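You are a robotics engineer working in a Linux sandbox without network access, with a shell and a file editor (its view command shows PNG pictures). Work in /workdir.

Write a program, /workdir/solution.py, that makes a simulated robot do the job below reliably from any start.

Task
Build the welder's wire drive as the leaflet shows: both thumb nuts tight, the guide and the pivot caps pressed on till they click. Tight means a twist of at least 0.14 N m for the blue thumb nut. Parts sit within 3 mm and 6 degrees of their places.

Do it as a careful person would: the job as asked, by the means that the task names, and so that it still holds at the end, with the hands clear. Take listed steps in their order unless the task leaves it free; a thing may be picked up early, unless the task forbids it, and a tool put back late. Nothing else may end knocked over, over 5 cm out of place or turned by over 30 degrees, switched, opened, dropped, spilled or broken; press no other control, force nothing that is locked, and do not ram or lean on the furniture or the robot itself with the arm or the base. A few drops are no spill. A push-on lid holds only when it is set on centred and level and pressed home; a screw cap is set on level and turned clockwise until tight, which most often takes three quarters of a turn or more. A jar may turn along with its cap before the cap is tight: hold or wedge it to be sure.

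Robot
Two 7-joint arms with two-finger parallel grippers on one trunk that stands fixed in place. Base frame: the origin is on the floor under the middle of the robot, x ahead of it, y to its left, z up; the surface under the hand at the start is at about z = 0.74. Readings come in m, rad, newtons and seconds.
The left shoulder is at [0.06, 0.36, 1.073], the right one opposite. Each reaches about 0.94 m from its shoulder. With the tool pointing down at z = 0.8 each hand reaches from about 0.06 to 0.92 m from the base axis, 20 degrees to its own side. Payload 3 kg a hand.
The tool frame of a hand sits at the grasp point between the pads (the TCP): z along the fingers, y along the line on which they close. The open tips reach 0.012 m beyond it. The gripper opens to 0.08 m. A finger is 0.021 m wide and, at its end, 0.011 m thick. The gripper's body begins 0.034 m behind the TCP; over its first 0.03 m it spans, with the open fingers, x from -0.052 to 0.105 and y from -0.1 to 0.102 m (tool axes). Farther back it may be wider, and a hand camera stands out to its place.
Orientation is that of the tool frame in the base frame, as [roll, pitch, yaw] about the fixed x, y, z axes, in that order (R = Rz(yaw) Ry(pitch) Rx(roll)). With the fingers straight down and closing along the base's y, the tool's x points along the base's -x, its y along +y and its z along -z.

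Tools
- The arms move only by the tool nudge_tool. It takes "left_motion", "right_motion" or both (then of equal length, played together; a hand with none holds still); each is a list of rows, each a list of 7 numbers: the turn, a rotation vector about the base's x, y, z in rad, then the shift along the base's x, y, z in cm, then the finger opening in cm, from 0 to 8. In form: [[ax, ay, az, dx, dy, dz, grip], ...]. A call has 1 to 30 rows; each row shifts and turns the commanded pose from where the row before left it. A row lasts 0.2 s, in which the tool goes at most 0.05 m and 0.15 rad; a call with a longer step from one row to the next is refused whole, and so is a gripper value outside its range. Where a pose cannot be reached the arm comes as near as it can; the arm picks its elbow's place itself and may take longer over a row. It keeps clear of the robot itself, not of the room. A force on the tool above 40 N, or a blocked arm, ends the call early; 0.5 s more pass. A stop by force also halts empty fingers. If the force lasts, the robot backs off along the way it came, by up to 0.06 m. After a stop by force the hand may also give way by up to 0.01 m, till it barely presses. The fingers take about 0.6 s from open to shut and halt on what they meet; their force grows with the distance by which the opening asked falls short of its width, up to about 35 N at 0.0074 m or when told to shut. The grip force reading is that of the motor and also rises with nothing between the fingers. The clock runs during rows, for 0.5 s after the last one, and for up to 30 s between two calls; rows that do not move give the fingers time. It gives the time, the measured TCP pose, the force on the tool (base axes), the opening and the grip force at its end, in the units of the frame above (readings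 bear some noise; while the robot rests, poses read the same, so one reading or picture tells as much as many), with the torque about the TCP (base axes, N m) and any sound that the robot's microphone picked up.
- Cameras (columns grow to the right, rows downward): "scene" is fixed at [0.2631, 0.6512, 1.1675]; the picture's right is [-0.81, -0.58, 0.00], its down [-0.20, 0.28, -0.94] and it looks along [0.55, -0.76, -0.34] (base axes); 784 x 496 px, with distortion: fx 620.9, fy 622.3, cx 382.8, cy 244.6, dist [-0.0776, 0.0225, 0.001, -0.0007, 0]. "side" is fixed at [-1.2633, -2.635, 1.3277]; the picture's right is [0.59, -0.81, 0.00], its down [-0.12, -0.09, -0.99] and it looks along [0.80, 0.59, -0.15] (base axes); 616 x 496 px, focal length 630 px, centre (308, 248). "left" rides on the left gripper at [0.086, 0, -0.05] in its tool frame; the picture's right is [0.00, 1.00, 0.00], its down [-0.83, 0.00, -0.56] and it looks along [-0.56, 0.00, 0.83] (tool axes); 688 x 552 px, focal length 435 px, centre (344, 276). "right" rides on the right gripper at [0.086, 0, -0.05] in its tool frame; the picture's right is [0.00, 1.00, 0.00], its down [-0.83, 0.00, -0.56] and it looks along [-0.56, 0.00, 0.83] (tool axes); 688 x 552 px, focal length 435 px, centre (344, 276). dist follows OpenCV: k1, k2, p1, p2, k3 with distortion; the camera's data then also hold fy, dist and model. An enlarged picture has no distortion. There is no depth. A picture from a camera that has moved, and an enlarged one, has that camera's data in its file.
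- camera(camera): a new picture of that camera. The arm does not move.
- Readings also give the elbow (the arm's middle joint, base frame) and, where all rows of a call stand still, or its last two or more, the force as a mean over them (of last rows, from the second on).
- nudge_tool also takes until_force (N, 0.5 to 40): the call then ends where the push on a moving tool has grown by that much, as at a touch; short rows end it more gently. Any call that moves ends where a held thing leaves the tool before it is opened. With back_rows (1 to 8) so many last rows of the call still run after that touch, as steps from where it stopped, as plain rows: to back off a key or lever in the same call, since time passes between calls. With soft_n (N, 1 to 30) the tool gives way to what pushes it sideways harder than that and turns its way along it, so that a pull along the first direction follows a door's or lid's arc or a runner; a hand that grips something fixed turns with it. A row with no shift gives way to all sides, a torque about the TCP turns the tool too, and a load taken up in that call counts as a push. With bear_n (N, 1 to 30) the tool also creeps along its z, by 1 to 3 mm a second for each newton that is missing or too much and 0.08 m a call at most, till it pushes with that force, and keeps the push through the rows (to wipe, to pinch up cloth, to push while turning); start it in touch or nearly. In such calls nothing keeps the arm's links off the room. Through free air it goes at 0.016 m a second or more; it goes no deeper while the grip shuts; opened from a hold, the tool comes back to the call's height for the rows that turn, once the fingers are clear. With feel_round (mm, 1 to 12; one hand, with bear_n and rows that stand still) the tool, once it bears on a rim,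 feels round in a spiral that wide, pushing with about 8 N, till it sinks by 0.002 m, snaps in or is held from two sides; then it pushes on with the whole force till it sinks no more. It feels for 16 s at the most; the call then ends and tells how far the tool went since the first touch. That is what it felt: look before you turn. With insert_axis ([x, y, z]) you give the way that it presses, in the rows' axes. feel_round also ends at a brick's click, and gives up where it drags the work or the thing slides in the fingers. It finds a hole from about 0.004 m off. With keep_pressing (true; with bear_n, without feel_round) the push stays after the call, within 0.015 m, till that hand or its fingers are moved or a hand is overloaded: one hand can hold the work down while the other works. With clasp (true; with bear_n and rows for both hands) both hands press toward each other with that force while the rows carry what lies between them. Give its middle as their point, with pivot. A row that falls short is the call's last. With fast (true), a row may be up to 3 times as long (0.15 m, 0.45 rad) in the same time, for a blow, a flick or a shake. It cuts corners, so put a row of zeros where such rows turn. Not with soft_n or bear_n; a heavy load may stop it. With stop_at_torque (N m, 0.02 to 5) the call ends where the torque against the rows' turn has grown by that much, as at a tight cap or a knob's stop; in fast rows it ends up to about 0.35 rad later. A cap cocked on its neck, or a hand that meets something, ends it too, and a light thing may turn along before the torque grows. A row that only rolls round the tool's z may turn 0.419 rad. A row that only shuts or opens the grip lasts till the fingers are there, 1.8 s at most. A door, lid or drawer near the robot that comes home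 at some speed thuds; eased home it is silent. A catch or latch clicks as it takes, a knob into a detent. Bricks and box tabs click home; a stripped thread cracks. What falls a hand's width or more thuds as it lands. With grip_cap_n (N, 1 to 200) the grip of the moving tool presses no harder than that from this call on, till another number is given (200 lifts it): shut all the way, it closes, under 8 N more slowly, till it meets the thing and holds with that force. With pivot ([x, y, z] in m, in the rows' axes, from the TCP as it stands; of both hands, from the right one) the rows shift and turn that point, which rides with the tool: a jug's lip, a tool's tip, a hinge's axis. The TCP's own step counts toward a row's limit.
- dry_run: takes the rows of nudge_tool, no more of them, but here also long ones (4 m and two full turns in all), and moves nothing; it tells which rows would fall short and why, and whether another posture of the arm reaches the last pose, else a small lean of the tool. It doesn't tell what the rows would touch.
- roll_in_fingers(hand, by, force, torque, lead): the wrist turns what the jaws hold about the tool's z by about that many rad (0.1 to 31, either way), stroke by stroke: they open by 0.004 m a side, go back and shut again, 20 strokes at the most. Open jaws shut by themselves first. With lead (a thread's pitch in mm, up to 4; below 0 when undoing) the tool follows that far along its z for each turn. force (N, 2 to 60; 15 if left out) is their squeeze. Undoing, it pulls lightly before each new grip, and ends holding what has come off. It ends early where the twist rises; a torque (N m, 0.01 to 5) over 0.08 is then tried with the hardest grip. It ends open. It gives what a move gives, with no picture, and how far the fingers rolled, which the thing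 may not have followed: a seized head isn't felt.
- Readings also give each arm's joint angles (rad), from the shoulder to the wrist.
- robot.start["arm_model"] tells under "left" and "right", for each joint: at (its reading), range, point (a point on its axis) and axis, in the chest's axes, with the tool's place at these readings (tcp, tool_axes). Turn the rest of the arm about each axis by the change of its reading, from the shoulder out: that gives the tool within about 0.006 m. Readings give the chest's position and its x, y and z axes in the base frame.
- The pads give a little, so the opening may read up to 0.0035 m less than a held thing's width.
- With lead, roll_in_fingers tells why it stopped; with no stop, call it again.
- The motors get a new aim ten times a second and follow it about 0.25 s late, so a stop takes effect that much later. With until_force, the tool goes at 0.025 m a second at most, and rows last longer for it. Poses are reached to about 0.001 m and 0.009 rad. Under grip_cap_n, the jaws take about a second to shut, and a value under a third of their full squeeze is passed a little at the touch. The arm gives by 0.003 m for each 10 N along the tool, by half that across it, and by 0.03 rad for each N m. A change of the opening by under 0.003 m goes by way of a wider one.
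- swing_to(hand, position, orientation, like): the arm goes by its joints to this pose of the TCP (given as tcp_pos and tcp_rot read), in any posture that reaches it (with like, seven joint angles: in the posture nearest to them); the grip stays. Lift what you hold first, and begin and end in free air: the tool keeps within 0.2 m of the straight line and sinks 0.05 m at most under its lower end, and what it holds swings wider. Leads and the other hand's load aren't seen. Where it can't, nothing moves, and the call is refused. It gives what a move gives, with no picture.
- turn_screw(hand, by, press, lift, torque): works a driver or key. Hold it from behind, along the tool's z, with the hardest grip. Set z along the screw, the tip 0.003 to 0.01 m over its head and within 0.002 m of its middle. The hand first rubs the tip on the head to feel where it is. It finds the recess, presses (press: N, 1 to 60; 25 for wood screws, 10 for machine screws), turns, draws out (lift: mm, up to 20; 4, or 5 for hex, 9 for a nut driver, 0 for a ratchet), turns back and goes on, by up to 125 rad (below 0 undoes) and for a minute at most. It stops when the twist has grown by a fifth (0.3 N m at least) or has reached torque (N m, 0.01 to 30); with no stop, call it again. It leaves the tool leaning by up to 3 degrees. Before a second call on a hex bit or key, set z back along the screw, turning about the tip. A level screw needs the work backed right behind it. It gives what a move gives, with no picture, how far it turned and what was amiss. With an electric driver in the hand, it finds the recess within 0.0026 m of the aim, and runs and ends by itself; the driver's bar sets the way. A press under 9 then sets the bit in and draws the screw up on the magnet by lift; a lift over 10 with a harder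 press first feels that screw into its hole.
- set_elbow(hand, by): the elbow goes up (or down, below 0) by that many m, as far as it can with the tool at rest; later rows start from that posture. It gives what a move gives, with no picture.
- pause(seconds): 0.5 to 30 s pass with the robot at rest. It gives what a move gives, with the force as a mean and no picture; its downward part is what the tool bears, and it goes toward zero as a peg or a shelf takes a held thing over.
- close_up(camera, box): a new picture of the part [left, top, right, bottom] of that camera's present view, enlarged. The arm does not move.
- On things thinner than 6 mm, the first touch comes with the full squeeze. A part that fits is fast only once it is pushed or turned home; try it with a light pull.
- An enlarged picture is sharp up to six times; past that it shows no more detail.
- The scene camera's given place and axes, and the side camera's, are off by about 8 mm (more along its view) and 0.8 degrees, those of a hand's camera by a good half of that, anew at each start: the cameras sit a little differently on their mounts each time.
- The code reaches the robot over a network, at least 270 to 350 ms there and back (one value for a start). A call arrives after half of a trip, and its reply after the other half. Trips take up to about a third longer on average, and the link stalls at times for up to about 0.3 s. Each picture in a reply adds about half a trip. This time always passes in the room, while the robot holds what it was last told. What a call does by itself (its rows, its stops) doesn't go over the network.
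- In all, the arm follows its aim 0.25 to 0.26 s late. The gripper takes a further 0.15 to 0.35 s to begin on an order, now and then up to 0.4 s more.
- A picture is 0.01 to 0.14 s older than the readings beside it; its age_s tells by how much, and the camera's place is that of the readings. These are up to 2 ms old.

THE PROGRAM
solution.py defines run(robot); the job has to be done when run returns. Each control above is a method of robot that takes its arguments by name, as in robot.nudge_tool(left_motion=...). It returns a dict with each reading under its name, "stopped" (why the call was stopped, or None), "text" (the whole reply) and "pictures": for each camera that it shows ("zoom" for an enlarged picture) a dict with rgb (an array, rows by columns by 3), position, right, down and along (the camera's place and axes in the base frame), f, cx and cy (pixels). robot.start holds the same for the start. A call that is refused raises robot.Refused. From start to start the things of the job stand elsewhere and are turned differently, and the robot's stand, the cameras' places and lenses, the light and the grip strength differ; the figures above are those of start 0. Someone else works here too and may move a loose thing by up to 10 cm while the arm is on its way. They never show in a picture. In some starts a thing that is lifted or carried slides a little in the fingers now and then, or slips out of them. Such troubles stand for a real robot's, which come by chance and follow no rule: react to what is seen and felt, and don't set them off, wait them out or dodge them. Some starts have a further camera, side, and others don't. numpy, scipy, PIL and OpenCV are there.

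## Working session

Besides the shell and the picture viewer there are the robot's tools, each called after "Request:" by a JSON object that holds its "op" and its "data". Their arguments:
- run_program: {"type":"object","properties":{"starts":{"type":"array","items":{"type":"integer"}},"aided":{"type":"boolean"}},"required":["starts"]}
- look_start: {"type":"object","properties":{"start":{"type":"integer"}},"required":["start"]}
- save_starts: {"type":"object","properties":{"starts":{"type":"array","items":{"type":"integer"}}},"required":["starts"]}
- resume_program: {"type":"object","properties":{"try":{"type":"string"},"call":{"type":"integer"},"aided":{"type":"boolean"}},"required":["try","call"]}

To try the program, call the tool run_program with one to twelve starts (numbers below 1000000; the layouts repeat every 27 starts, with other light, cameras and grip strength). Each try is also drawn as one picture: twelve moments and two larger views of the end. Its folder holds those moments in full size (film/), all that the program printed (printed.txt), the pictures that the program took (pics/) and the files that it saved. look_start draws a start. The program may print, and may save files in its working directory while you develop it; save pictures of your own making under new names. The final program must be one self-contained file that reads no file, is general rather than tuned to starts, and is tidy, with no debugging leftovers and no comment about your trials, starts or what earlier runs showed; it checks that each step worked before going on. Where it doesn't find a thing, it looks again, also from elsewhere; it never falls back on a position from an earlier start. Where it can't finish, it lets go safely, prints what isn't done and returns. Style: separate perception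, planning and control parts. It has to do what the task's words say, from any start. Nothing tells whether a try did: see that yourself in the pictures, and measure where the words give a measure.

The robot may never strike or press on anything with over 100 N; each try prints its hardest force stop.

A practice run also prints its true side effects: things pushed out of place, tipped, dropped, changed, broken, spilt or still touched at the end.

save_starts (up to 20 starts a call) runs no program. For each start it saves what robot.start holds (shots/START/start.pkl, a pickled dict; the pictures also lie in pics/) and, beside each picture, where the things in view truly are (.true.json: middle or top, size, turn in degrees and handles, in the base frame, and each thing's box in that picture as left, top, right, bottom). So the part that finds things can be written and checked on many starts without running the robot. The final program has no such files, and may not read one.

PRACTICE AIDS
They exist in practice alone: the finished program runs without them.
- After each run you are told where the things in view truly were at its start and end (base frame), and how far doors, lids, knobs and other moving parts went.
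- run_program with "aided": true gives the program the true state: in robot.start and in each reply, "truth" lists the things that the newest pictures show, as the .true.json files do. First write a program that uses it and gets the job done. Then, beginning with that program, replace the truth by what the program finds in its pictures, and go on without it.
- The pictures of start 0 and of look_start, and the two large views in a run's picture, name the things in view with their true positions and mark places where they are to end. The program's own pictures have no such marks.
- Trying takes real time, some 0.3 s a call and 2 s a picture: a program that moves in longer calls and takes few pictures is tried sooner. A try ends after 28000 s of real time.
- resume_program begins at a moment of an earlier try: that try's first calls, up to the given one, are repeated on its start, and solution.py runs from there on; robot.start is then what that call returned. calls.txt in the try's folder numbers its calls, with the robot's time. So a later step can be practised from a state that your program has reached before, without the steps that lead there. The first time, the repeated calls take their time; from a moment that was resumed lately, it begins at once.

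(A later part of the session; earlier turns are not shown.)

```bash
cd /workdir && wc -l src/*.py && cat src/e_job.py
```

```text
  363 src/a_model.py
  490 src/b_perception.py
  285 src/c_plan.py
  160 src/d_control.py
  516 src/e_job.py
 1814 total


# ======================================================================================
# The job
# ======================================================================================

# Viewpoints as (distance, turn from the arm's bearing, lean).
PLATE_VIEWS = ((0.28, 0, 0), (0.21, 80, 0), (0.24, -50, 0), (0.20, -115, -10), (0.27, -180, -30), (0.22, -180, -5))
BOARD_VIEWS = ((0.34, 0, -12), (0.23, -70, 0), (0.23, 85, 0), (0.26, 175, -25))
SEARCH_POINTS = ((0.72, 0.26), (0.72, 0.08), (0.72, 0.42), (0.62, 0.2), (0.82, 0.2))
FARTHEST_PART = 0.89
NUT_TORQUE = 0.2
SEATED, SEEN_SEATED = 2.5 * MM, 3.2 * MM
MOST_TRIES = 14


class Job:
    def __init__(self, robot):
        self.robot = robot
        self.hands = {side: Hand(robot, side) for side in SHOULDER}
        self.builder = self.helper = self.at_work = self.bench = None

    @property
    def travel_z(self):
        return (self.bench.plate.pos[2] if self.bench else TABLE_Z + PLATE_HEIGHT) + 96 * MM

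    def go(self, hand, pose, opening=None):
        """Takes a hand over a pose, once the other one is out of its way."""
        for other in self.hands.values():
            if other is not hand and norm(other.pos - park_pose(other.side).pos) > 0.03:
                other.travel(park_pose(other.side), self.travel_z)
        self.at_work = hand
        hand.travel(pose.at_least(self.travel_z), self.travel_z, opening)

    def view_of(self, hand, point, distance, turn, lean):
        self.go(hand, viewpoint(hand.side, point, distance, turn * DEG, lean * DEG))
        return hand.look()

    def views_round(self, sides):
        """Pictures of the table from one place after another."""
        for x, y in SEARCH_POINTS:
            for side in sides:
                point = np.array([x, y * np.sign(SHOULDER[side][1]), TABLE_Z])
                yield self.view_of(self.hands[side], point, 0.38, 0, -10)

    def first_views(self, sides):
        for side in sides:
            yield View(self.robot.start["pictures"][side], self.hands[side].mount)
        yield from self.views_round(sides)

    # ---- finding things

    def survey_plate(self):
        """Finds the plate, and calibrates the camera of the hand that is nearer to it."""
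        z = TABLE_Z + PLATE_HEIGHT
        for view in self.first_views(("left", "right")):
            plate, _ = find_plate(view, z, [], 9 * MM)
            if plate is None:
                continue
            self.builder, self.helper = sorted(self.hands.values(), key=lambda hand: norm(SHOULDER[hand.side] - plate.pos))
            sightings = []
            for place in PLATE_VIEWS:
                view = self.view_of(self.builder, plate.pos, *place)
                seen, screws = find_plate(view, z, [], 12 * MM)
                if seen and norm(seen.pos - plate.pos) > 25 * MM:
                    plate, sightings = seen, []
                sightings += [(view.picture, screws)] * bool(seen)
            if len(sightings) >= 4:
                mount, plate, residual = calibrate_on_plate(sightings, plate)
                note("calibrated", mount[:3] / MM, mount[3:] / DEG, plate.pos / MM, plate.yaw / DEG, residual)
                if residual < 0.6:
                    self.builder.mount, self.bench = mount, Bench(plate)
                    return
        raise Setback("the drive plate wasn't found")

    def survey_board(self):
        """Finds the board with its parts, and calibrates the helper's camera on them."""
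        z, bench = self.bench.table_z + BOARD_HEIGHT, self.bench
        for view in self.first_views((self.helper.side, self.builder.side)):
            board, _ = find_board(view, z)
            for _ in range(3 if board else 0):
                view = self.view_of(self.helper, board.pos, *BOARD_VIEWS[0])
                bench.board, whole = find_board(view, z)
                board = bench.board or board
                if whole:
                    parts = find_parts(view, grid_round(board.pos, 0.17, 1.2 * MM), bench.unfitted())
                    views = [view] + [self.view_of(self.helper, board.pos, *place) for place in BOARD_VIEWS[1:]]
                    mount, residual = calibrate_on_parts([view.picture for view in views], parts)
                    note("calibrated", mount[:3] / MM, mount[3:] / DEG, len(parts), residual)
                    if residual < 0.8:
                        self.helper.mount = mount
                        for view in views[::3]:
                            self.take_stock(View(view.picture, mount), untouched=True)
                        return
        raise Setback("the parts board wasn't found")

    def take_stock(self, view, untouched=False):
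        """Brings the list of loose parts up to date with what this picture shows. A part that turns
        up off the board, or may have fallen over, is looked at from close by."""
        bench = self.bench
        board, whole = find_board(view, bench.board.pos[2])
        if whole:
            bench.board = board
        places = bench.on_surface(grid_round(bench.corners().mean(axis=0), 0.38, 1.2 * MM))
        distance = np.minimum(*(norm(places[:, :2] - shoulder[:2]) for shoulder in SHOULDER.values()))
        places = places[(distance < FARTHEST_PART) & (places[:, 0] < bench.far_edge + 50 * MM)]
        fitted = [Part(seat.kind, seat.on(bench.plate)) for seat in bench.fitted]
        seen = find_parts(view, places, bench.unfitted(), fitted)
        unseen = [known for known in bench.loose if not any(known.is_at(part) for part in seen)]
        for part in seen:
            may_lie = not untouched and any(kind.standing is part.kind for kind in FALLEN)
            if not bench.knows(part) and (may_lie or abs(part.pose.pos[2] - bench.board.pos[2]) > MM):
                part = self.examine(part)
            if part:
                bench.enter(part, unseen)
        fallen = [kind for kind in FALLEN if kind.standing in bench.missing() and not untouched]
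        for part in find_parts(view, places[view.clear_of_fingers(places)], fallen, fitted + bench.loose):
            if part.kind.standing in bench.missing() and (part := self.examine(part)):
                bench.enter(part, [])
        note("stock", bench)

    def examine(self, part):
        """The part as it shows from close by and from two sides, or None if it is none."""
        middle, views = part.pose.place(part.kind.middle), []
        hand = min(self.hands.values(), key=lambda hand: norm(SHOULDER[hand.side] - middle))
        for turn in (50, -40):
            self.go(hand, viewpoint(hand.side, middle, 0.2, turn * DEG, 0.0))
            views.append(hand.zoom_on(part.kind, part.pose, 28 * MM))
        return identify(views, [kind for kind in LOOKS if kind.standing is part.kind.standing], middle)

    def search_parts(self):
        """Looks for the missing parts: first where a hand was last at work, then all over the table."""
        bench, hand = self.bench, self.at_work
        spot = bench.on_surface(hand.pos)
        views = chain((self.view_of(hand, spot, 0.27, turn, 0) for turn in (0, 80)),
                      (self.view_of(self.helper, bench.board.pos, 0.38, *place[1:]) for place in BOARD_VIEWS[:2]),
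                      (self.view_of(self.builder, bench.plate.pos, 0.32, *place[1:]) for place in PLATE_VIEWS[:4]),
                      self.views_round([self.builder.side]), self.views_round([self.helper.side]))
        for view in views:
            self.take_stock(view)
            if not bench.missing():
                return

    def measure_plate(self, view):
        """Takes the plate's pose from its screws in this picture; tells whether that could be done."""
        bench = self.bench
        plate, screws = find_plate(view, bench.plate.pos[2], bench.fitted, 1.5 * MM, bench.plate)
        if not plate or (plate_shift(plate, bench.plate) > 6 * MM and len(screws) < 3):
            return False
        note("plate", (plate.pos - bench.plate.pos) / MM, wrap(plate.yaw - bench.plate.yaw) / DEG)
        bench.plate = plate
        return True

    def follow_plate(self):
        """Measures the plate again from where the builder is, or else from elsewhere."""
        hand, middle = self.builder, self.bench.plate.pos
        views = chain([hand.look()], (self.view_of(hand, middle, far + 0.04, *place) for far, *place in PLATE_VIEWS),
                      self.views_round([hand.side]))
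        if not any(self.measure_plate(view) for view in views):
            raise Setback("the drive plate isn't where it was")

    def look_for(self, hand, part, strictness):
        """The part's pose as the hand over it sees it; a setback if it has moved."""
        kind, known = part.kind, part.pose
        seen = locate(hand.zoom_on(kind, known, 16 * MM), kind, known, 12 * MM, strictness=strictness)
        if seen is None or norm(seen.pos - known.pos) > 4 * MM or abs(seen.yaw - known.yaw) > 6 * DEG:
            self.bench.loose.remove(part)
            raise Setback(f"the {kind.name} isn't where it was")
        return seen

    # ---- taking and setting down

    def take(self, plan):
        """Grips a part as planned, after a look from above and another from close by."""
        hand, part, grip = self.hands[plan.side], plan.part, plan.grip
        self.go(hand, plan.pick, grip.opening)
        seen = self.look_for(hand, part, 0.9)
        goal = grip_pose(seen, grip, plan.pick.yaw + seen.yaw - part.pose.yaw, plan.pick.lean)
        part.pose = seen
        hand.travel(goal.raised(GUIDE.height + 10 * MM - grip.tips), hand.pos[2])
        if not part.kind.fall:
            self.look_for(hand, part, 0.5)
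        self.bench.loose.remove(part)
        if hand.lower(goal, force=5, slow=0):
            raise Setback(f"the fingers met something beside the {part.kind.name}")
        hand.set_opening(0.0)
        if not hand.holds(grip):
            hand.set_opening(grip.opening)
            raise Setback(f"the {part.kind.name} wasn't gripped well")
        view = hand.zoom_on(part.kind, seen, 10 * MM)
        hand.hold, hand.last_seen, hand.clicked = Hold.of(part, grip, hand.pose), (view, hand.pose), False
        note("hold", hand.hold.within.pos / MM, hand.hold.within.yaw / DEG)

    def check_hold(self, hand):
        """Looks at the held part again, and allows for how far it has slid in the fingers."""
        hold = hand.hold
        if not hand.holds(hold.grip):
            raise Setback(f"the {hold.kind.name} has left the fingers")
        view = hand.zoom_on(hold.kind, hold.part_at(hand.pose), 10 * MM)
        sunk, pitch, match = slide_in_hand(hold, *hand.last_seen, view)
        note("slide", sunk / MM, pitch / DEG, match)
        if abs(sunk) > 0.6 * MM:
            hold.within, hand.last_seen = hold.within.raised(-sunk), (view, hand.pose)
        if match < 0.25 or abs(pitch) > 5 * DEG:
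            raise Setback(f"the {hold.kind.name} has turned in the fingers")

    def carry(self, hand, goal):
        """Brings the held part over the place where the hand is to set it down."""
        path = plan_carry(hand.side, self.bench, hand.hold, hand.pose, goal)
        note("path", [int(pose.pos[2] / MM) for pose in path])
        hand.go_along([(path[0], 15 * MM)] + [(pose, 25 * MM) for pose in path[1:]])

    def let_go(self, hand):
        hand.set_opening(replace(hand.hold.grip, askew=0.0).opening)
        hand.hold = None
        hand.travel(hand.pose.at_least(self.travel_z), self.travel_z)

    def set_down(self, hand, goal):
        """Lowers the held part till it stands, and lets go of it."""
        hold = hand.hold
        hand.lower(goal.raised(-3 * MM), force=3, slow=12 * MM)
        pose = hold.part_at(hand.pose)
        note("set down", (hand.pos - goal.pos) / MM)
        self.bench.loose.append(Part(hold.kind, replace(pose, pos=self.bench.on_surface(pose.pos))))
        self.let_go(hand)

    def stage(self, plan):
        """Sets a part down where the builder can take it better."""
        hand = self.hands[plan.side]
        self.take(plan)
        self.carry(hand, hand.hold.tool_at(plan.target, plan.place.yaw))
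        self.check_hold(hand)
        self.set_down(hand, hand.hold.tool_at(plan.target, plan.place.yaw))

    def tip_up(self, plan):
        """Tips a fallen part back toward its foot and lets go of it; the next look shows how it stands."""
        hand, over = self.hands[plan.side], plan.place.raised(TIPPING_ROOM)
        self.take(plan)
        self.carry(hand, replace(over, lean=plan.pick.lean))
        hand.go_along([(replace(over, lean=plan.pick.lean), 15 * MM), (over, 15 * MM)])
        hand.lower(plan.place.raised(-5 * MM), force=2.5, slow=15 * MM)
        note("tipped", (hand.pos - plan.place.pos) / MM, hand.pose.lean / DEG)
        self.let_go(hand)

    def empty_hands(self):
        """Puts what a hand still holds back where it was taken from."""
        for hand in self.hands.values():
            if hand.hold and hand.opening > 6 * MM:
                rise = passing_height(self.bench, hand.hold, hand.pose) - hand.pos[2]
                if rise > 5 * MM and hand.lift(rise, force=10):
                    self.bench.loose.append(Part(hand.hold.kind, hand.hold.part_at(hand.pose)))
                    self.let_go(hand)
                else:
                    self.carry(hand, hand.hold.taken_at)
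                    self.set_down(hand, hand.hold.taken_at)
            hand.hold = None

    # ---- fitting

    def height(self, seat):
        """How far the held part is over its seat."""
        return self.builder.hold.part_at(self.builder.pose).pos[2] - seat.on(self.bench.plate).pos[2]

    def draw_plate_near(self):
        """Draws the plate by a shaft toward the builder, if some seat is beyond its reach."""
        hand, bench = self.builder, self.bench
        if plan := plan_pull(hand.side, bench):
            self.go(hand, plan[0], SHAFT_GRIP.opening)
            self.follow_plate()
        if plan := plan_pull(hand.side, bench):
            pose, shift = plan
            note("PULL", pose.pos / MM, pose.yaw / DEG, pose.lean / DEG, shift / MM)
            self.go(hand, pose, SHAFT_GRIP.opening)
            if not hand.lower(pose, force=5, slow=0):
                hand.set_opening(0.0)
                if hand.holds(SHAFT_GRIP):
                    hand.follow([(pose.shifted(shift), 3 * MM)], until_force=33)
                    bench.plate = Pose(bench.plate.pos + (hand.pos - pose.pos) * LEVEL, bench.plate.yaw)
                hand.set_opening(SHAFT_GRIP.opening)
            self.go(hand, hand.pose)
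            self.follow_plate()

    def aim_at(self, seat, plan):
        """Brings the held part over its seat, as the plate shows from there; gives the hand's yaw."""
        hand, bench = self.builder, self.bench
        self.carry(hand, hand.hold.tool_at(plan.target, plan.place.yaw))
        view = hand.look()
        note("platescore", plate_score(view, bench.plate, bench.fitted))
        in_place = self.measure_plate(view) or plate_score(view, bench.plate, bench.fitted) > 0.06
        if not in_place or norm(seat.on(bench.plate).pos - plan.target.pos) > 8 * MM:
            self.empty_hands()
            self.go(hand, viewpoint(hand.side, bench.plate.pos, 0.32, 0.0, 0.0))
            self.follow_plate()
            raise Setback("the drive plate has moved")
        self.check_hold(hand)
        return hand.hold.tool_at(seat.on(bench.plate), plan.place.yaw).yaw

    def fit(self, seat, plan):
        hand = self.builder
        self.take(plan)
        yaw = self.aim_at(seat, plan)
        if seat.kind is NUT:
            self.screw_on(seat, yaw)
        elif seat.kind in SNAPPING:
            self.slide_on(seat, yaw, seat.pin_top - seat.z - 2.5 * MM)
            self.press_home(seat)
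        else:
            self.drop_on(seat, yaw)
        self.let_go(hand)
        self.follow_plate()
        self.check_seat(seat)
        self.bench.fitted.append(seat)

    def seen_height(self, seat):
        """How far a part stands over this seat, as seen from one side after another; None if there is none."""
        hand, bench, height = self.builder, self.bench, None
        for turn in (None, 80, -50):
            if turn:
                self.go(hand, viewpoint(hand.side, seat.on(bench.plate).pos, 0.2, turn * DEG, 0.0))
            seen = height_over_seat(hand.zoom_on(seat.kind, seat.on(bench.plate), 15 * MM), seat, bench.plate)
            note("SEEN", seat.kind, seen and seen / MM)
            height = height if seen is None else seen
            if seen is not None and seen < SEEN_SEATED:
                break
        return height

    def check_seat(self, seat):
        """Sees that a part stays on its seat without the hand."""
        height = self.seen_height(seat)
        if height is not None and height > SEEN_SEATED:
            self.bench.loose.append(Part(seat.kind, seat.on(self.bench.plate).raised(height)))
        if height is None or height > SEEN_SEATED:
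            raise Setback(f"the {seat} isn't on its seat")

    def drop_on(self, seat, yaw):
        """Puts a loose-fitting part on its pin. One that sticks halfway is left to its own weight."""
        try:
            self.slide_on(seat, yaw, SEATED)
        except Setback:
            if self.height(seat) > seat.pin_top - seat.z - 4 * MM:
                raise

    def slide_on(self, seat, yaw, deep_enough):
        """Lowers the held part over its pin. It feels for the pin, or turns the part past what it rests on."""
        hand, kind, target = self.builder, seat.kind, seat.on(self.bench.plate)
        for attempt in range(8):
            hand.lower(hand.hold.tool_at(target, yaw).raised(-3 * MM), force=4, slow=seat.pin_top - seat.z + 7 * MM)
            if not hand.holds(hand.hold.grip) or (attempt in (1, 4) and self.height(seat) > deep_enough):
                self.check_hold(hand)
            height = self.height(seat)
            note("height", height / MM, "off", (hand.hold.part_at(hand.pose).pos - seat.on(self.bench.plate).pos)[:2] / MM)
            if height < deep_enough or hand.clicked:
                return
            if kind is PINION and height < 13 * MM:
                yaw += 8 * DEG
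                hand.lift(5 * MM, force=15)
            elif kind is ARM and height < 17 * MM:
                on_stop_pin = height < 9.5 * MM
                target.yaw += 3 * DEG * np.sign(seat.x) * (1 if on_stop_pin else -1)
                hand.lift(5 * MM, force=15)
            else:
                hand.play(STILL * 5, bear_n=10, feel_round=3 + attempt // 2, insert_axis=[0, 0, -1])
                note("height", self.height(seat) / MM, "off", (hand.hold.part_at(hand.pose).pos - seat.on(self.bench.plate).pos)[:2] / MM)
                if self.height(seat) < deep_enough or hand.clicked:
                    return
                if self.height(seat) < height - 2 * MM:
                    target.pos[:2] = hand.hold.part_at(hand.pose).pos[:2]
                else:
                    hand.lift(6 * MM, force=15)
        raise Setback(f"the {seat} won't go down")

    def press_home(self, seat):
        """Presses harder and harder till the part clicks; without a click it has to stand a light pull."""
        hand = self.builder
        for force in (16, 24, 32):
            if not hand.clicked:
                hand.follow([(hand.pose.raised(-self.height(seat) - 12 * MM), 1.6 * MM)], until_force=force)
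                note("pressed", self.height(seat) / MM)
        if not hand.clicked and not (self.height(seat) < SEATED and self.stands_a_pull()):
            raise Setback(f"the {seat} won't click")

    def stands_a_pull(self):
        hand = self.builder
        return hand.follow([(hand.pose.raised(5 * MM), 0.3 * MM)], until_force=3) and hand.holds(hand.hold.grip)

    def screw_on(self, seat, yaw):
        """Turns the held nut down its stud, stroke by stroke, and tightens it."""
        hand, axis = self.builder, seat.on(self.bench.plate)
        grip, lean, thread = hand.hold.grip, hand.hold.taken_at.lean, seat.pin_top - seat.z
        hand.lower(hand.hold.tool_at(axis, yaw).raised(thread - 5 * MM), force=3, slow=10 * MM)
        note("height", self.height(seat) / MM, "off", (hand.hold.part_at(hand.pose).pos - axis.pos)[:2] / MM)
        high, low = turning_range(hand.side, axis, grip, lean, self.bench.obstacles())
        note("range", high / DEG, low / DEG)
        turned = 0.0
        while turned * THREAD_PITCH / (2 * np.pi) < 1.7 * thread:
            if not hand.holds(grip):
                raise Setback("the thumb nut has left the fingers")
            start = hand.pose
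            stopped = hand.twist(low - start.yaw, THREAD_PITCH, stop_at_torque=0.15, bear_n=3)
            turned += max(start.yaw - hand.pose.yaw, 0.3)
            note("turned", turned / DEG, self.height(seat) / MM, "off", (hand.pos - axis.pos)[:2] / MM)
            if stopped and self.tighten():
                if turned * THREAD_PITCH / (2 * np.pi) > 0.5 * thread:
                    return
                break
            strain = 0.15 * MM * np.array(hand.reading("contact_force"))
            axis.pos[:2] += 0.6 * (hand.hold.part_at(hand.pose).pos + strain - axis.pos)[:2]
            nut = axis.raised(max(0.0, thread - turned * THREAD_PITCH / (2 * np.pi)))
            self.grip_anew(nut, high)
        self.unscrew(axis, turned, high, low)
        raise Setback(f"the {seat} won't screw down")

    def grip_anew(self, nut, yaw):
        """Opens the fingers, swings the hand round the nut to this yaw and grips it again."""
        hand, hold = self.builder, self.builder.hold
        hand.set_opening(hold.grip.opening)
        goal = grip_pose(nut, hold.grip, yaw, hold.taken_at.lean)
        if abs(goal.lean) < 2 * DEG:
            hand.twist(yaw - hand.pose.yaw, 0.0)
        hand.follow([(goal, 5 * MM)])
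        hand.set_opening(0.0)
        hold.within = Hold.of(Part(NUT, nut), hold.grip, hand.pose).within

    def tighten(self):
        """Twists the nut on in small steps; tells whether it comes to bear the full torque at rest."""
        hand, torques = self.builder, []
        for _ in range(30):
            hand.twist(-0.03, THREAD_PITCH, settle=2)
            torques.append(hand.reading("moment")[2])
            note("torque", torques[-1], hand.pose.yaw / DEG)
            if sum(torques[-3:]) / 3 > NUT_TORQUE or torques[-1] > 1.35 * NUT_TORQUE:
                return True
        return False

    def unscrew(self, axis, angle, high, low):
        hand = self.builder
        for _ in range(int(np.ceil(min(angle, 4 * np.pi) / (high - low))) + 1):
            self.grip_anew(hand.hold.part_at(hand.pose), low)
            hand.twist(high - low, THREAD_PITCH, stop_at_torque=0.5)

    # ---- the whole job

    def next_move(self, seat):
        """The next transfer for this seat. A part that has fallen over, or onto the plate, goes first."""
        bench = self.bench
        parts = [part for part in bench.loose if part.kind.standing is seat.kind]
        astray = [part for part in parts if part.kind.fall or part.pose.pos[2] > bench.plate.pos[2] - MM]
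        return (plan_next_move(self.builder.side, bench, seat, astray)
                or plan_next_move(self.builder.side, bench, seat, parts))

    def build(self, seat):
        """Brings a part to its seat; after a setback it looks again and starts anew."""
        trouble = None
        for _ in range(MOST_TRIES):
            try:
                self.empty_hands()
                if self.bench.missing():
                    self.search_parts()
                plan = self.next_move(seat)
                note("PLAN", seat.kind, plan)
                if plan is None:
                    break
                if plan.to_seat:
                    return self.fit(seat, plan)
                if plan.target:
                    self.stage(plan)
                else:
                    self.tip_up(plan)
            except Setback as setback:
                note("SETBACK", setback)
                trouble = setback
        raise Setback(trouble or f"no hand can take a {seat.kind.name}")

    def mind_pop(self):
        """A part that was heard to pop off has to be fitted again."""
        hand, bench = self.builder, self.bench
        snapped = [seat for seat in bench.fitted if seat.kind in SNAPPING]
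        if hand.popped_at is not None and snapped:
            seat = min(snapped, key=lambda seat: norm(seat.on(bench.plate).pos - hand.popped_at))
            bench.fitted.remove(seat)
            if (height := self.seen_height(seat)) is not None:
                bench.loose.append(Part(seat.kind, seat.on(bench.plate).raised(height)))
        hand.popped_at = None

    def build_all(self):
        for _ in range(len(SEATS) + 3):
            for seat in self.open_seats()[:1]:
                self.build(seat)
                self.mind_pop()

    def open_seats(self):
        return [seat for seat in SEATS if not self.bench or seat not in self.bench.fitted]

    def stand_clear(self):
        """Sets down what is still held, and takes both hands back from the work."""
        with suppress(Setback):
            self.empty_hands()
        for hand in self.hands.values():
            with suppress(Setback):
                if hand.hold:
                    self.set_down(hand, hand.pose.raised(self.bench.table_z - hand.hold.part_at(hand.pose).pos[2]))
                hand.travel(park_pose(hand.side), self.travel_z)


def run(robot):
    job = Job(robot)
    try:
        job.survey_plate()
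        job.survey_board()
        job.draw_plate_near()
        job.build_all()
    except Setback as setback:
        print("Stopped:", setback)
    job.stand_clear()
    for seat in job.open_seats():
        print("Not done:", seat)
```

```bash
cd /workdir && cat src/a_model.py
```

```text
"""Builds the welder's wire drive with a two-armed robot.

The file has five parts: the model (sizes of the robot and of the parts), perception,
planning, control, and the job that ties them together. Lengths are in metres.
"""
import re
from contextlib import suppress
from dataclasses import dataclass, field, replace
from itertools import chain, combinations, permutations, product

import cv2
import numpy as np
from scipy.ndimage import gaussian_filter1d, map_coordinates, maximum_filter1d
from scipy.optimize import least_squares
from scipy.spatial.transform import Rotation

# ======================================================================================
# Model
# ======================================================================================

MM = 0.001
DEG = np.pi / 180
UP, LEVEL = np.array([0.0, 0.0, 1.0]), np.array([1.0, 1.0, 0.0])

# The robot. Tool axes: z along the fingers, y along the closing line, x toward the camera.
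SHOULDER = {"left": np.array([0.06, 0.36, 1.073]), "right": np.array([0.06, -0.36, 1.073])}
YAW_RANGE = {"left": (-3.648, 2.077), "right": (-2.077, 3.648)}  # from the arm's bearing
ARM_LENGTH, WRIST_OFFSET, WRIST_TO_TCP = 0.719, 0.088, 0.207
TOOL_DOWN = np.diag([-1.0, 1.0, -1.0])
CAMERA_AT = np.array([0.086, 0.0, -0.0504])
CAMERA_ALONG = np.array([-0.5623, 0.0, 0.827])
TIP = 12 * MM
FINGER_HALF_WIDTH = 10.5 * MM
FULL_OPEN = 80 * MM
JAW_PLAY = 4.5 * MM
TURN_STEP, ROLL_STEP = 0.135, 0.3  # per row: any turn, and a turn about the fingers

TABLE_Z = 0.74
BOARD_HEIGHT, BOARD_HALF = 20 * MM, 125 * MM
PLATE_HEIGHT, PLATE_HALF = 46 * MM, np.array([102, 66]) * MM

# The plate's frame: origin in the middle of its top face, x along its length, y to the motor.
SCREWS = np.array([[-90, -54, 1], [90, -54, 1], [90, 54, 1], [-90, 54, 1]]) * MM
SCREW_RADIUS = 3.5 * MM
THREAD_PITCH = 1 * MM


def rot_z(angle):
    c, s = np.cos(angle), np.sin(angle)
    return np.array([[c, -s, 0.0], [s, c, 0.0], [0.0, 0.0, 1.0]])


def rot_y(angle):
    c, s = np.cos(angle), np.sin(angle)
    return np.array([[c, 0.0, s], [0.0, 1.0, 0.0], [-s, 0.0, c]])


def wrap(angle, period=2 * np.pi):
    return (angle + period / 2) % period - period / 2


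def norm(vector):
    return np.linalg.norm(vector, axis=-1)


def grid_round(centre, radius, step):
    ticks = np.arange(-radius, radius + step, step)
    offsets = np.stack(np.meshgrid(ticks, ticks, [0.0]), axis=-1).reshape(-1, 3)
    return centre + offsets[norm(offsets) <= radius]


def millimetres(*rows):
    return tuple(tuple(value * MM for value in row) for row in rows)


@dataclass
class Pose:
    """Place and turn about the vertical of a thing that stands upright."""
    pos: np.ndarray
    yaw: float = 0.0

    def place(self, local):
        return self.pos + np.asarray(local) @ rot_z(self.yaw).T

    def local(self, points):
        return (np.asarray(points) - self.pos) @ rot_z(self.yaw)

    def raised(self, height):
        return replace(self, pos=self.pos + height * UP)


@dataclass
class ToolPose(Pose):
    """Pose of a hand. At yaw 0 its camera is on the robot's side; a positive lean
    swings the fingertips away from the camera, about the closing line."""
    lean: float = 0.0

    @property
    def axes(self):
        return rot_z(self.yaw) @ rot_y(-self.lean) @ TOOL_DOWN

    def shifted(self, shift):
        return replace(self, pos=self.pos + shift)

    def at_least(self, z):
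        return self.raised(max(0.0, z - self.pos[2]))

    def blend(self, other, share):
        return ToolPose(self.pos + share * (other.pos - self.pos),
                        self.yaw + share * (other.yaw - self.yaw),
                        self.lean + share * (other.lean - self.lean))


@dataclass(frozen=True)
class Grip:
    """A way to hold a part: the jaws' width, the height of the fingertips over its foot,
    the middle between the pads on its x axis, and the closing line's angle to its y axis
    (None: any). Jaws on `flat` faces square the part up, so they may come down `askew`."""
    width: float
    tips: float
    offset: float = 0.0
    angle: float | None = None
    flat: bool = False
    askew: float = 0.0

    @property
    def opening(self):
        span = (self.width + 2 * FINGER_HALF_WIDTH * abs(np.sin(self.askew))) / np.cos(self.askew)
        return min(span + 2 * JAW_PLAY, FULL_OPEN)


@dataclass(frozen=True, eq=False)
class Fall:
    """How a part of some kind lies when it has fallen over: its axes and its foot in a level
    frame whose x axis points to the side that has to go up, by `turn_up`, to tip it back."""
    kind: "Kind"
    axes: np.ndarray
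    foot: np.ndarray
    turn_up: float


@dataclass(frozen=True, eq=False)
class Kind:
    """A kind of part. Its frame has the origin at the foot of its bore. `bulk` lists upright
    cylinders (x, y, radius, top) that cover it; `period` is the turn after which it looks
    the same (0: it is round). Each way of lying after a `fall` counts as a kind of its own."""
    name: str
    height: float
    bulk: tuple
    grips: tuple
    period: float = 0.0
    fall: Fall | None = None

    @property
    def standing(self):
        return self.fall.kind if self.fall else self

    @property
    def middle(self):
        """Its middle, on its foot."""
        x, y, radius, _ = np.array(self.bulk).T
        return np.array([(x - radius).min() + (x + radius).max(), (y - radius).min() + (y + radius).max(), 0]) / 2

    @property
    def radius(self):
        bulk = np.array(self.bulk)
        return (norm(bulk[:, :2] - self.middle[:2]) + bulk[:, 2]).max()


GEAR = Kind("black roll gear", 16 * MM, millimetres((0, 0, 24, 10), (0, 0, 10, 16)),
            (Grip(47.5 * MM, 2.5 * MM), Grip(20 * MM, 11.5 * MM)))
PINION = Kind("brass pinion", 21 * MM, millimetres((0, 0, 18, 10), (0, 0, 9, 21)), (Grip(18 * MM, 12.5 * MM),))
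GUIDE = Kind("white wire guide", 28 * MM, millimetres((0, 0, 10.5, 28)),
             (Grip(15 * MM, 16 * MM, 0, 0.0, True), Grip(12 * MM, 21.5 * MM, 0, 90 * DEG, True)), np.pi)
ROLL = Kind("silver feed roll", 12 * MM, millimetres((0, 0, 18, 12)), (Grip(36 * MM, 2 * MM),))
NUT = Kind("blue thumb nut", 20 * MM, millimetres((0, 0, 13, 20)), (Grip(26 * MM, 12 * MM),))
ARM = Kind("red pressure arm", 24 * MM,
           millimetres((0, 0, 10, 24), (15, 0, 9, 24), (25, 0, 9, 24), (35, 0, 9, 24), (45, 0, 8, 26), (45, 0, 13, 12)),
           (Grip(20 * MM, 12 * MM, 0, 0.0), Grip(63 * MM, 13.5 * MM, 21.5 * MM, 90 * DEG),
            *(Grip(15 * MM, 13.5 * MM, 33 * MM, 0.0, True, askew * DEG) for askew in (0, -15, 15, -30, 30))), 2 * np.pi)
CAP = Kind("yellow pivot cap", 14 * MM, millimetres((0, 0, 9, 14)), (Grip(18 * MM, 3 * MM),))
SNAPPING = (GUIDE, CAP)


def fallen_kind(kind, turns, foot, turn_up, *grips):
    """From the turns about z, y and x and the turn back in degrees, and the foot's place in mm."""
    fall = Fall(kind, Rotation.from_euler("zyx", turns, degrees=True).as_matrix(), np.array(foot) * MM, turn_up * DEG)
    balls = [(fall.foot + fall.axes @ [x, y, z], radius) for x, y, radius, top in kind.bulk
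             for z in (min(radius, top / 2), max(top - radius, top / 2))]
    bulk = tuple((x, y, radius, z + radius) for (x, y, z), radius in balls)
    return Kind(f"fallen {kind.name}", max(row[3] for row in bulk), bulk, grips, 2 * np.pi, fall)


END_TO_END = Grip(30 * MM, 3 * MM, 0.0, 90 * DEG, True)
GUIDES_ON_TUBE = (fallen_kind(GUIDE, (0, 73.5, 0), (-13.4, 0, 5.2), 66, Grip(15 * MM, 4 * MM, 11 * MM, 0.0, True), END_TO_END),
                  fallen_kind(GUIDE, (0, 112, 0), (-13, 0, 15.6), 40, Grip(15 * MM, 3 * MM, 8 * MM, 0.0, True), END_TO_END))
GUIDE_ON_SIDE = fallen_kind(GUIDE, (90, 90, 0), (-14, 0, 7.5), 76, Grip(12 * MM, 2 * MM, 18 * MM, 0.0, True), END_TO_END)
ARMS_ON_SIDE = tuple(fallen_kind(ARM, (90 * sign, tilt, slope * sign), (x, -21.5 * sign, z), turn_up,
                                 Grip(63 * MM, 2 * MM, (x + 26.5) * MM, 0.0))
                     for sign in (-1, 1) for tilt, slope, x, z, turn_up in ((90, 3.8, -18, 10, 66), (112, -2.5, -19.5, 18.4, 35)))
FALLEN = (*GUIDES_ON_TUBE, GUIDE_ON_SIDE, *ARMS_ON_SIDE)
SHAFT_GRIP = Grip(10 * MM, 9 * MM)


@dataclass(frozen=True)
class Seat:
    """Where a part belongs in the plate's frame, and the height of the pin that it goes on."""
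    kind: Kind
    x: float
    y: float
    z: float
    pin_top: float
    yaw: float = 0.0

    def on(self, plate):
        return Pose(plate.place([self.x, self.y, self.z]), plate.yaw + self.yaw)

    def __str__(self):
        return f"{self.kind.name} at ({self.x / MM:.0f}, {self.y / MM:.0f}) mm on the plate"


def seat_of(kind, x, y, z, pin_top, yaw=0.0):
    return Seat(kind, x * MM, y * MM, z * MM, pin_top * MM, yaw * DEG)


# The leaflet's steps, in their order. An arm is aimed midway between its roll and its stop pin.
SEATS = (
    seat_of(GEAR, -30, -8, 0, 34), seat_of(GEAR, 30, -8, 0, 34),
    seat_of(PINION, 0, -32, 0, 18),
    seat_of(GUIDE, 0, 11, 6, 15),
    seat_of(ROLL, -30, -8, 16, 34), seat_of(ROLL, 30, -8, 16, 34),
    seat_of(NUT, -30, -8, 28, 34), seat_of(NUT, 30, -8, 28, 34),
    seat_of(ARM, -75, 24.5, 16, 49, 0.8), seat_of(ARM, 75, 24.5, 16, 49, 179.2),
    seat_of(CAP, -75, 24.5, 40, 49), seat_of(CAP, 75, 24.5, 40, 49),
)

# What stands on the bare plate, and the plate itself with its motor, as (x, y, radius, top).
PLATE_PINS = millimetres((-30, -8, 5, 34), (30, -8, 5, 34), (0, -32, 4, 18), (-75, 24.5, 4, 49), (75, 24.5, 4, 49),
                         (-50, 36.5, 3, 38), (50, 36.5, 3, 38))
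PLATE_BOSSES = millimetres((-75, 24.5, 10, 16), (75, 24.5, 10, 16))
PLATE_BULK = PLATE_PINS + PLATE_BOSSES + millimetres(
    (0, 11, 8, 15), (40, 80, 24, -4), (40, 102, 26, -4),
    *((sign * x, *rest) for sign in (-1, 1) for x, *rest in ((94, 4, 4.5, 28), (94, 12, 4.5, 28), (89, 8, 2.5, 24.5))),
    *((x, y, 24, 0) for x in np.linspace(-85, 85, 7) for y in np.linspace(-48, 48, 4)))
BOARD_BULK = millimetres(*((x, y, 21, 0) for x in np.linspace(-110, 110, 9) for y in np.linspace(-110, 110, 9)
                           if max(abs(x), abs(y)) == 110), (0, 0, 120, 0))


def placed_bulk(bulk, pose):
    """Cylinders of a thing as rows of (x, y, top, radius) in the base frame."""
    bulk = np.array(bulk)
    return np.column_stack([pose.place(bulk[:, [0, 1, 3]]), bulk[:, 2]])


def gap_between(one, other):
    """The least level gap between two sets of placed cylinders."""
    return (norm(one[:, None, :2] - other[:, :2]) - one[:, None, 3] - other[:, 3]).min(initial=1.0)


@dataclass(eq=False)
class Part:
    kind: Kind
    pose: Pose

    @property
    def bulk(self):
        return placed_bulk(self.kind.bulk, self.pose)

    def is_at(self, other):
        return self.kind is other.kind and norm(self.pose.pos[:2] - other.pose.pos[:2]) < 10 * MM


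@dataclass
class Hold:
    """How a part sits in a hand: its pose in the hand's level frame, and the hand's pose when it took it."""
    kind: Kind
    grip: Grip
    within: Pose
    taken_at: ToolPose

    @classmethod
    def of(cls, part, grip, tool):
        """The hold that comes about when the jaws close on a standing part and centre it."""
        middle = tool.local(part.pose.place([grip.offset, 0, 0])) * [1, 0, 1]
        yaw = part.pose.yaw - tool.yaw
        if grip.flat:
            yaw -= wrap(yaw + grip.angle, np.pi)
        return cls(part.kind, grip, Pose(middle - grip.offset * rot_z(yaw)[:, 0], yaw), tool)

    def part_at(self, tool):
        return Pose(tool.place(self.within.pos), tool.yaw + self.within.yaw)

    def tool_at(self, pose, yaw):
        """The hand's pose that brings the part there, at a yaw near this one."""
        if self.kind.period:
            yaw += wrap(pose.yaw - self.within.yaw - yaw, self.kind.period)
        return ToolPose(pose.pos - rot_z(yaw) @ self.within.pos, yaw, self.taken_at.lean)


@dataclass
class Bench:
    """What is known of the things on the table."""
    plate: Pose
    board: Pose | None = None
    loose: list = field(default_factory=list)
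    fitted: list = field(default_factory=list)

    @property
    def table_z(self):
        return self.plate.pos[2] - PLATE_HEIGHT

    @property
    def far_edge(self):
        return self.corners()[:, 0].max()

    def corners(self):
        signs = np.array([[1, 1, 0], [1, -1, 0], [-1, -1, 0], [-1, 1, 0]])
        return np.concatenate([self.plate.place(signs * np.r_[PLATE_HALF, 0]), self.board.place(signs * BOARD_HALF)])

    def spots(self, step, margin):
        """Places on the board, on the plate and on the table between them."""
        hull = cv2.convexHull(np.float32(self.corners()[:, :2]))
        spots = grid_round(self.corners().mean(axis=0), 0.3, step)
        return self.on_surface(spots[[cv2.pointPolygonTest(hull, (x, y), True) > margin for x, y, _ in spots]])

    def to_board_edge(self, points):
        return np.abs(BOARD_HALF - np.abs(self.board.local(points)[..., :2]).max(axis=-1))

    def on_surface(self, points):
        """The points, set down on the plate, the board or the table."""
        on_plate = (np.abs(self.plate.local(points)[..., :2]) < PLATE_HALF).all(axis=-1)
        on_board = (np.abs(self.board.local(points)[..., :2]) < BOARD_HALF).all(axis=-1)
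        z = np.select([on_plate, on_board], [self.plate.pos[2], self.board.pos[2]], self.table_z)
        return np.concatenate([points[..., :2], z[..., None]], axis=-1)

    def obstacles(self, but=None):
        fitted = [placed_bulk(seat.kind.bulk, seat.on(self.plate)) for seat in self.fitted]
        loose = [part.bulk for part in self.loose if part is not but]
        return np.concatenate([placed_bulk(PLATE_BULK, self.plate), placed_bulk(BOARD_BULK, self.board), *fitted, *loose])

    def knows(self, part):
        return any(part.is_at(known) for known in self.loose)

    def enter(self, part, unseen):
        """Lists a part. If none of its kind is missing, it takes the place of the nearest unseen one."""
        kind = part.kind.standing
        if self.knows(part):
            return
        stale = [known for known in unseen if known.kind.standing is kind and known in self.loose]
        if stale and kind not in self.missing():
            self.loose.remove(min(stale, key=lambda known: norm(known.pose.pos - part.pose.pos)))
        if kind in self.missing():
            self.loose.append(part)

    def unfitted(self):
        return [seat.kind for seat in SEATS if seat not in self.fitted]

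    def missing(self):
        """The kinds of the parts that are neither fitted nor known to be somewhere."""
        kinds = self.unfitted()
        for part in self.loose:
            kinds.remove(part.kind.standing)
        return kinds
```

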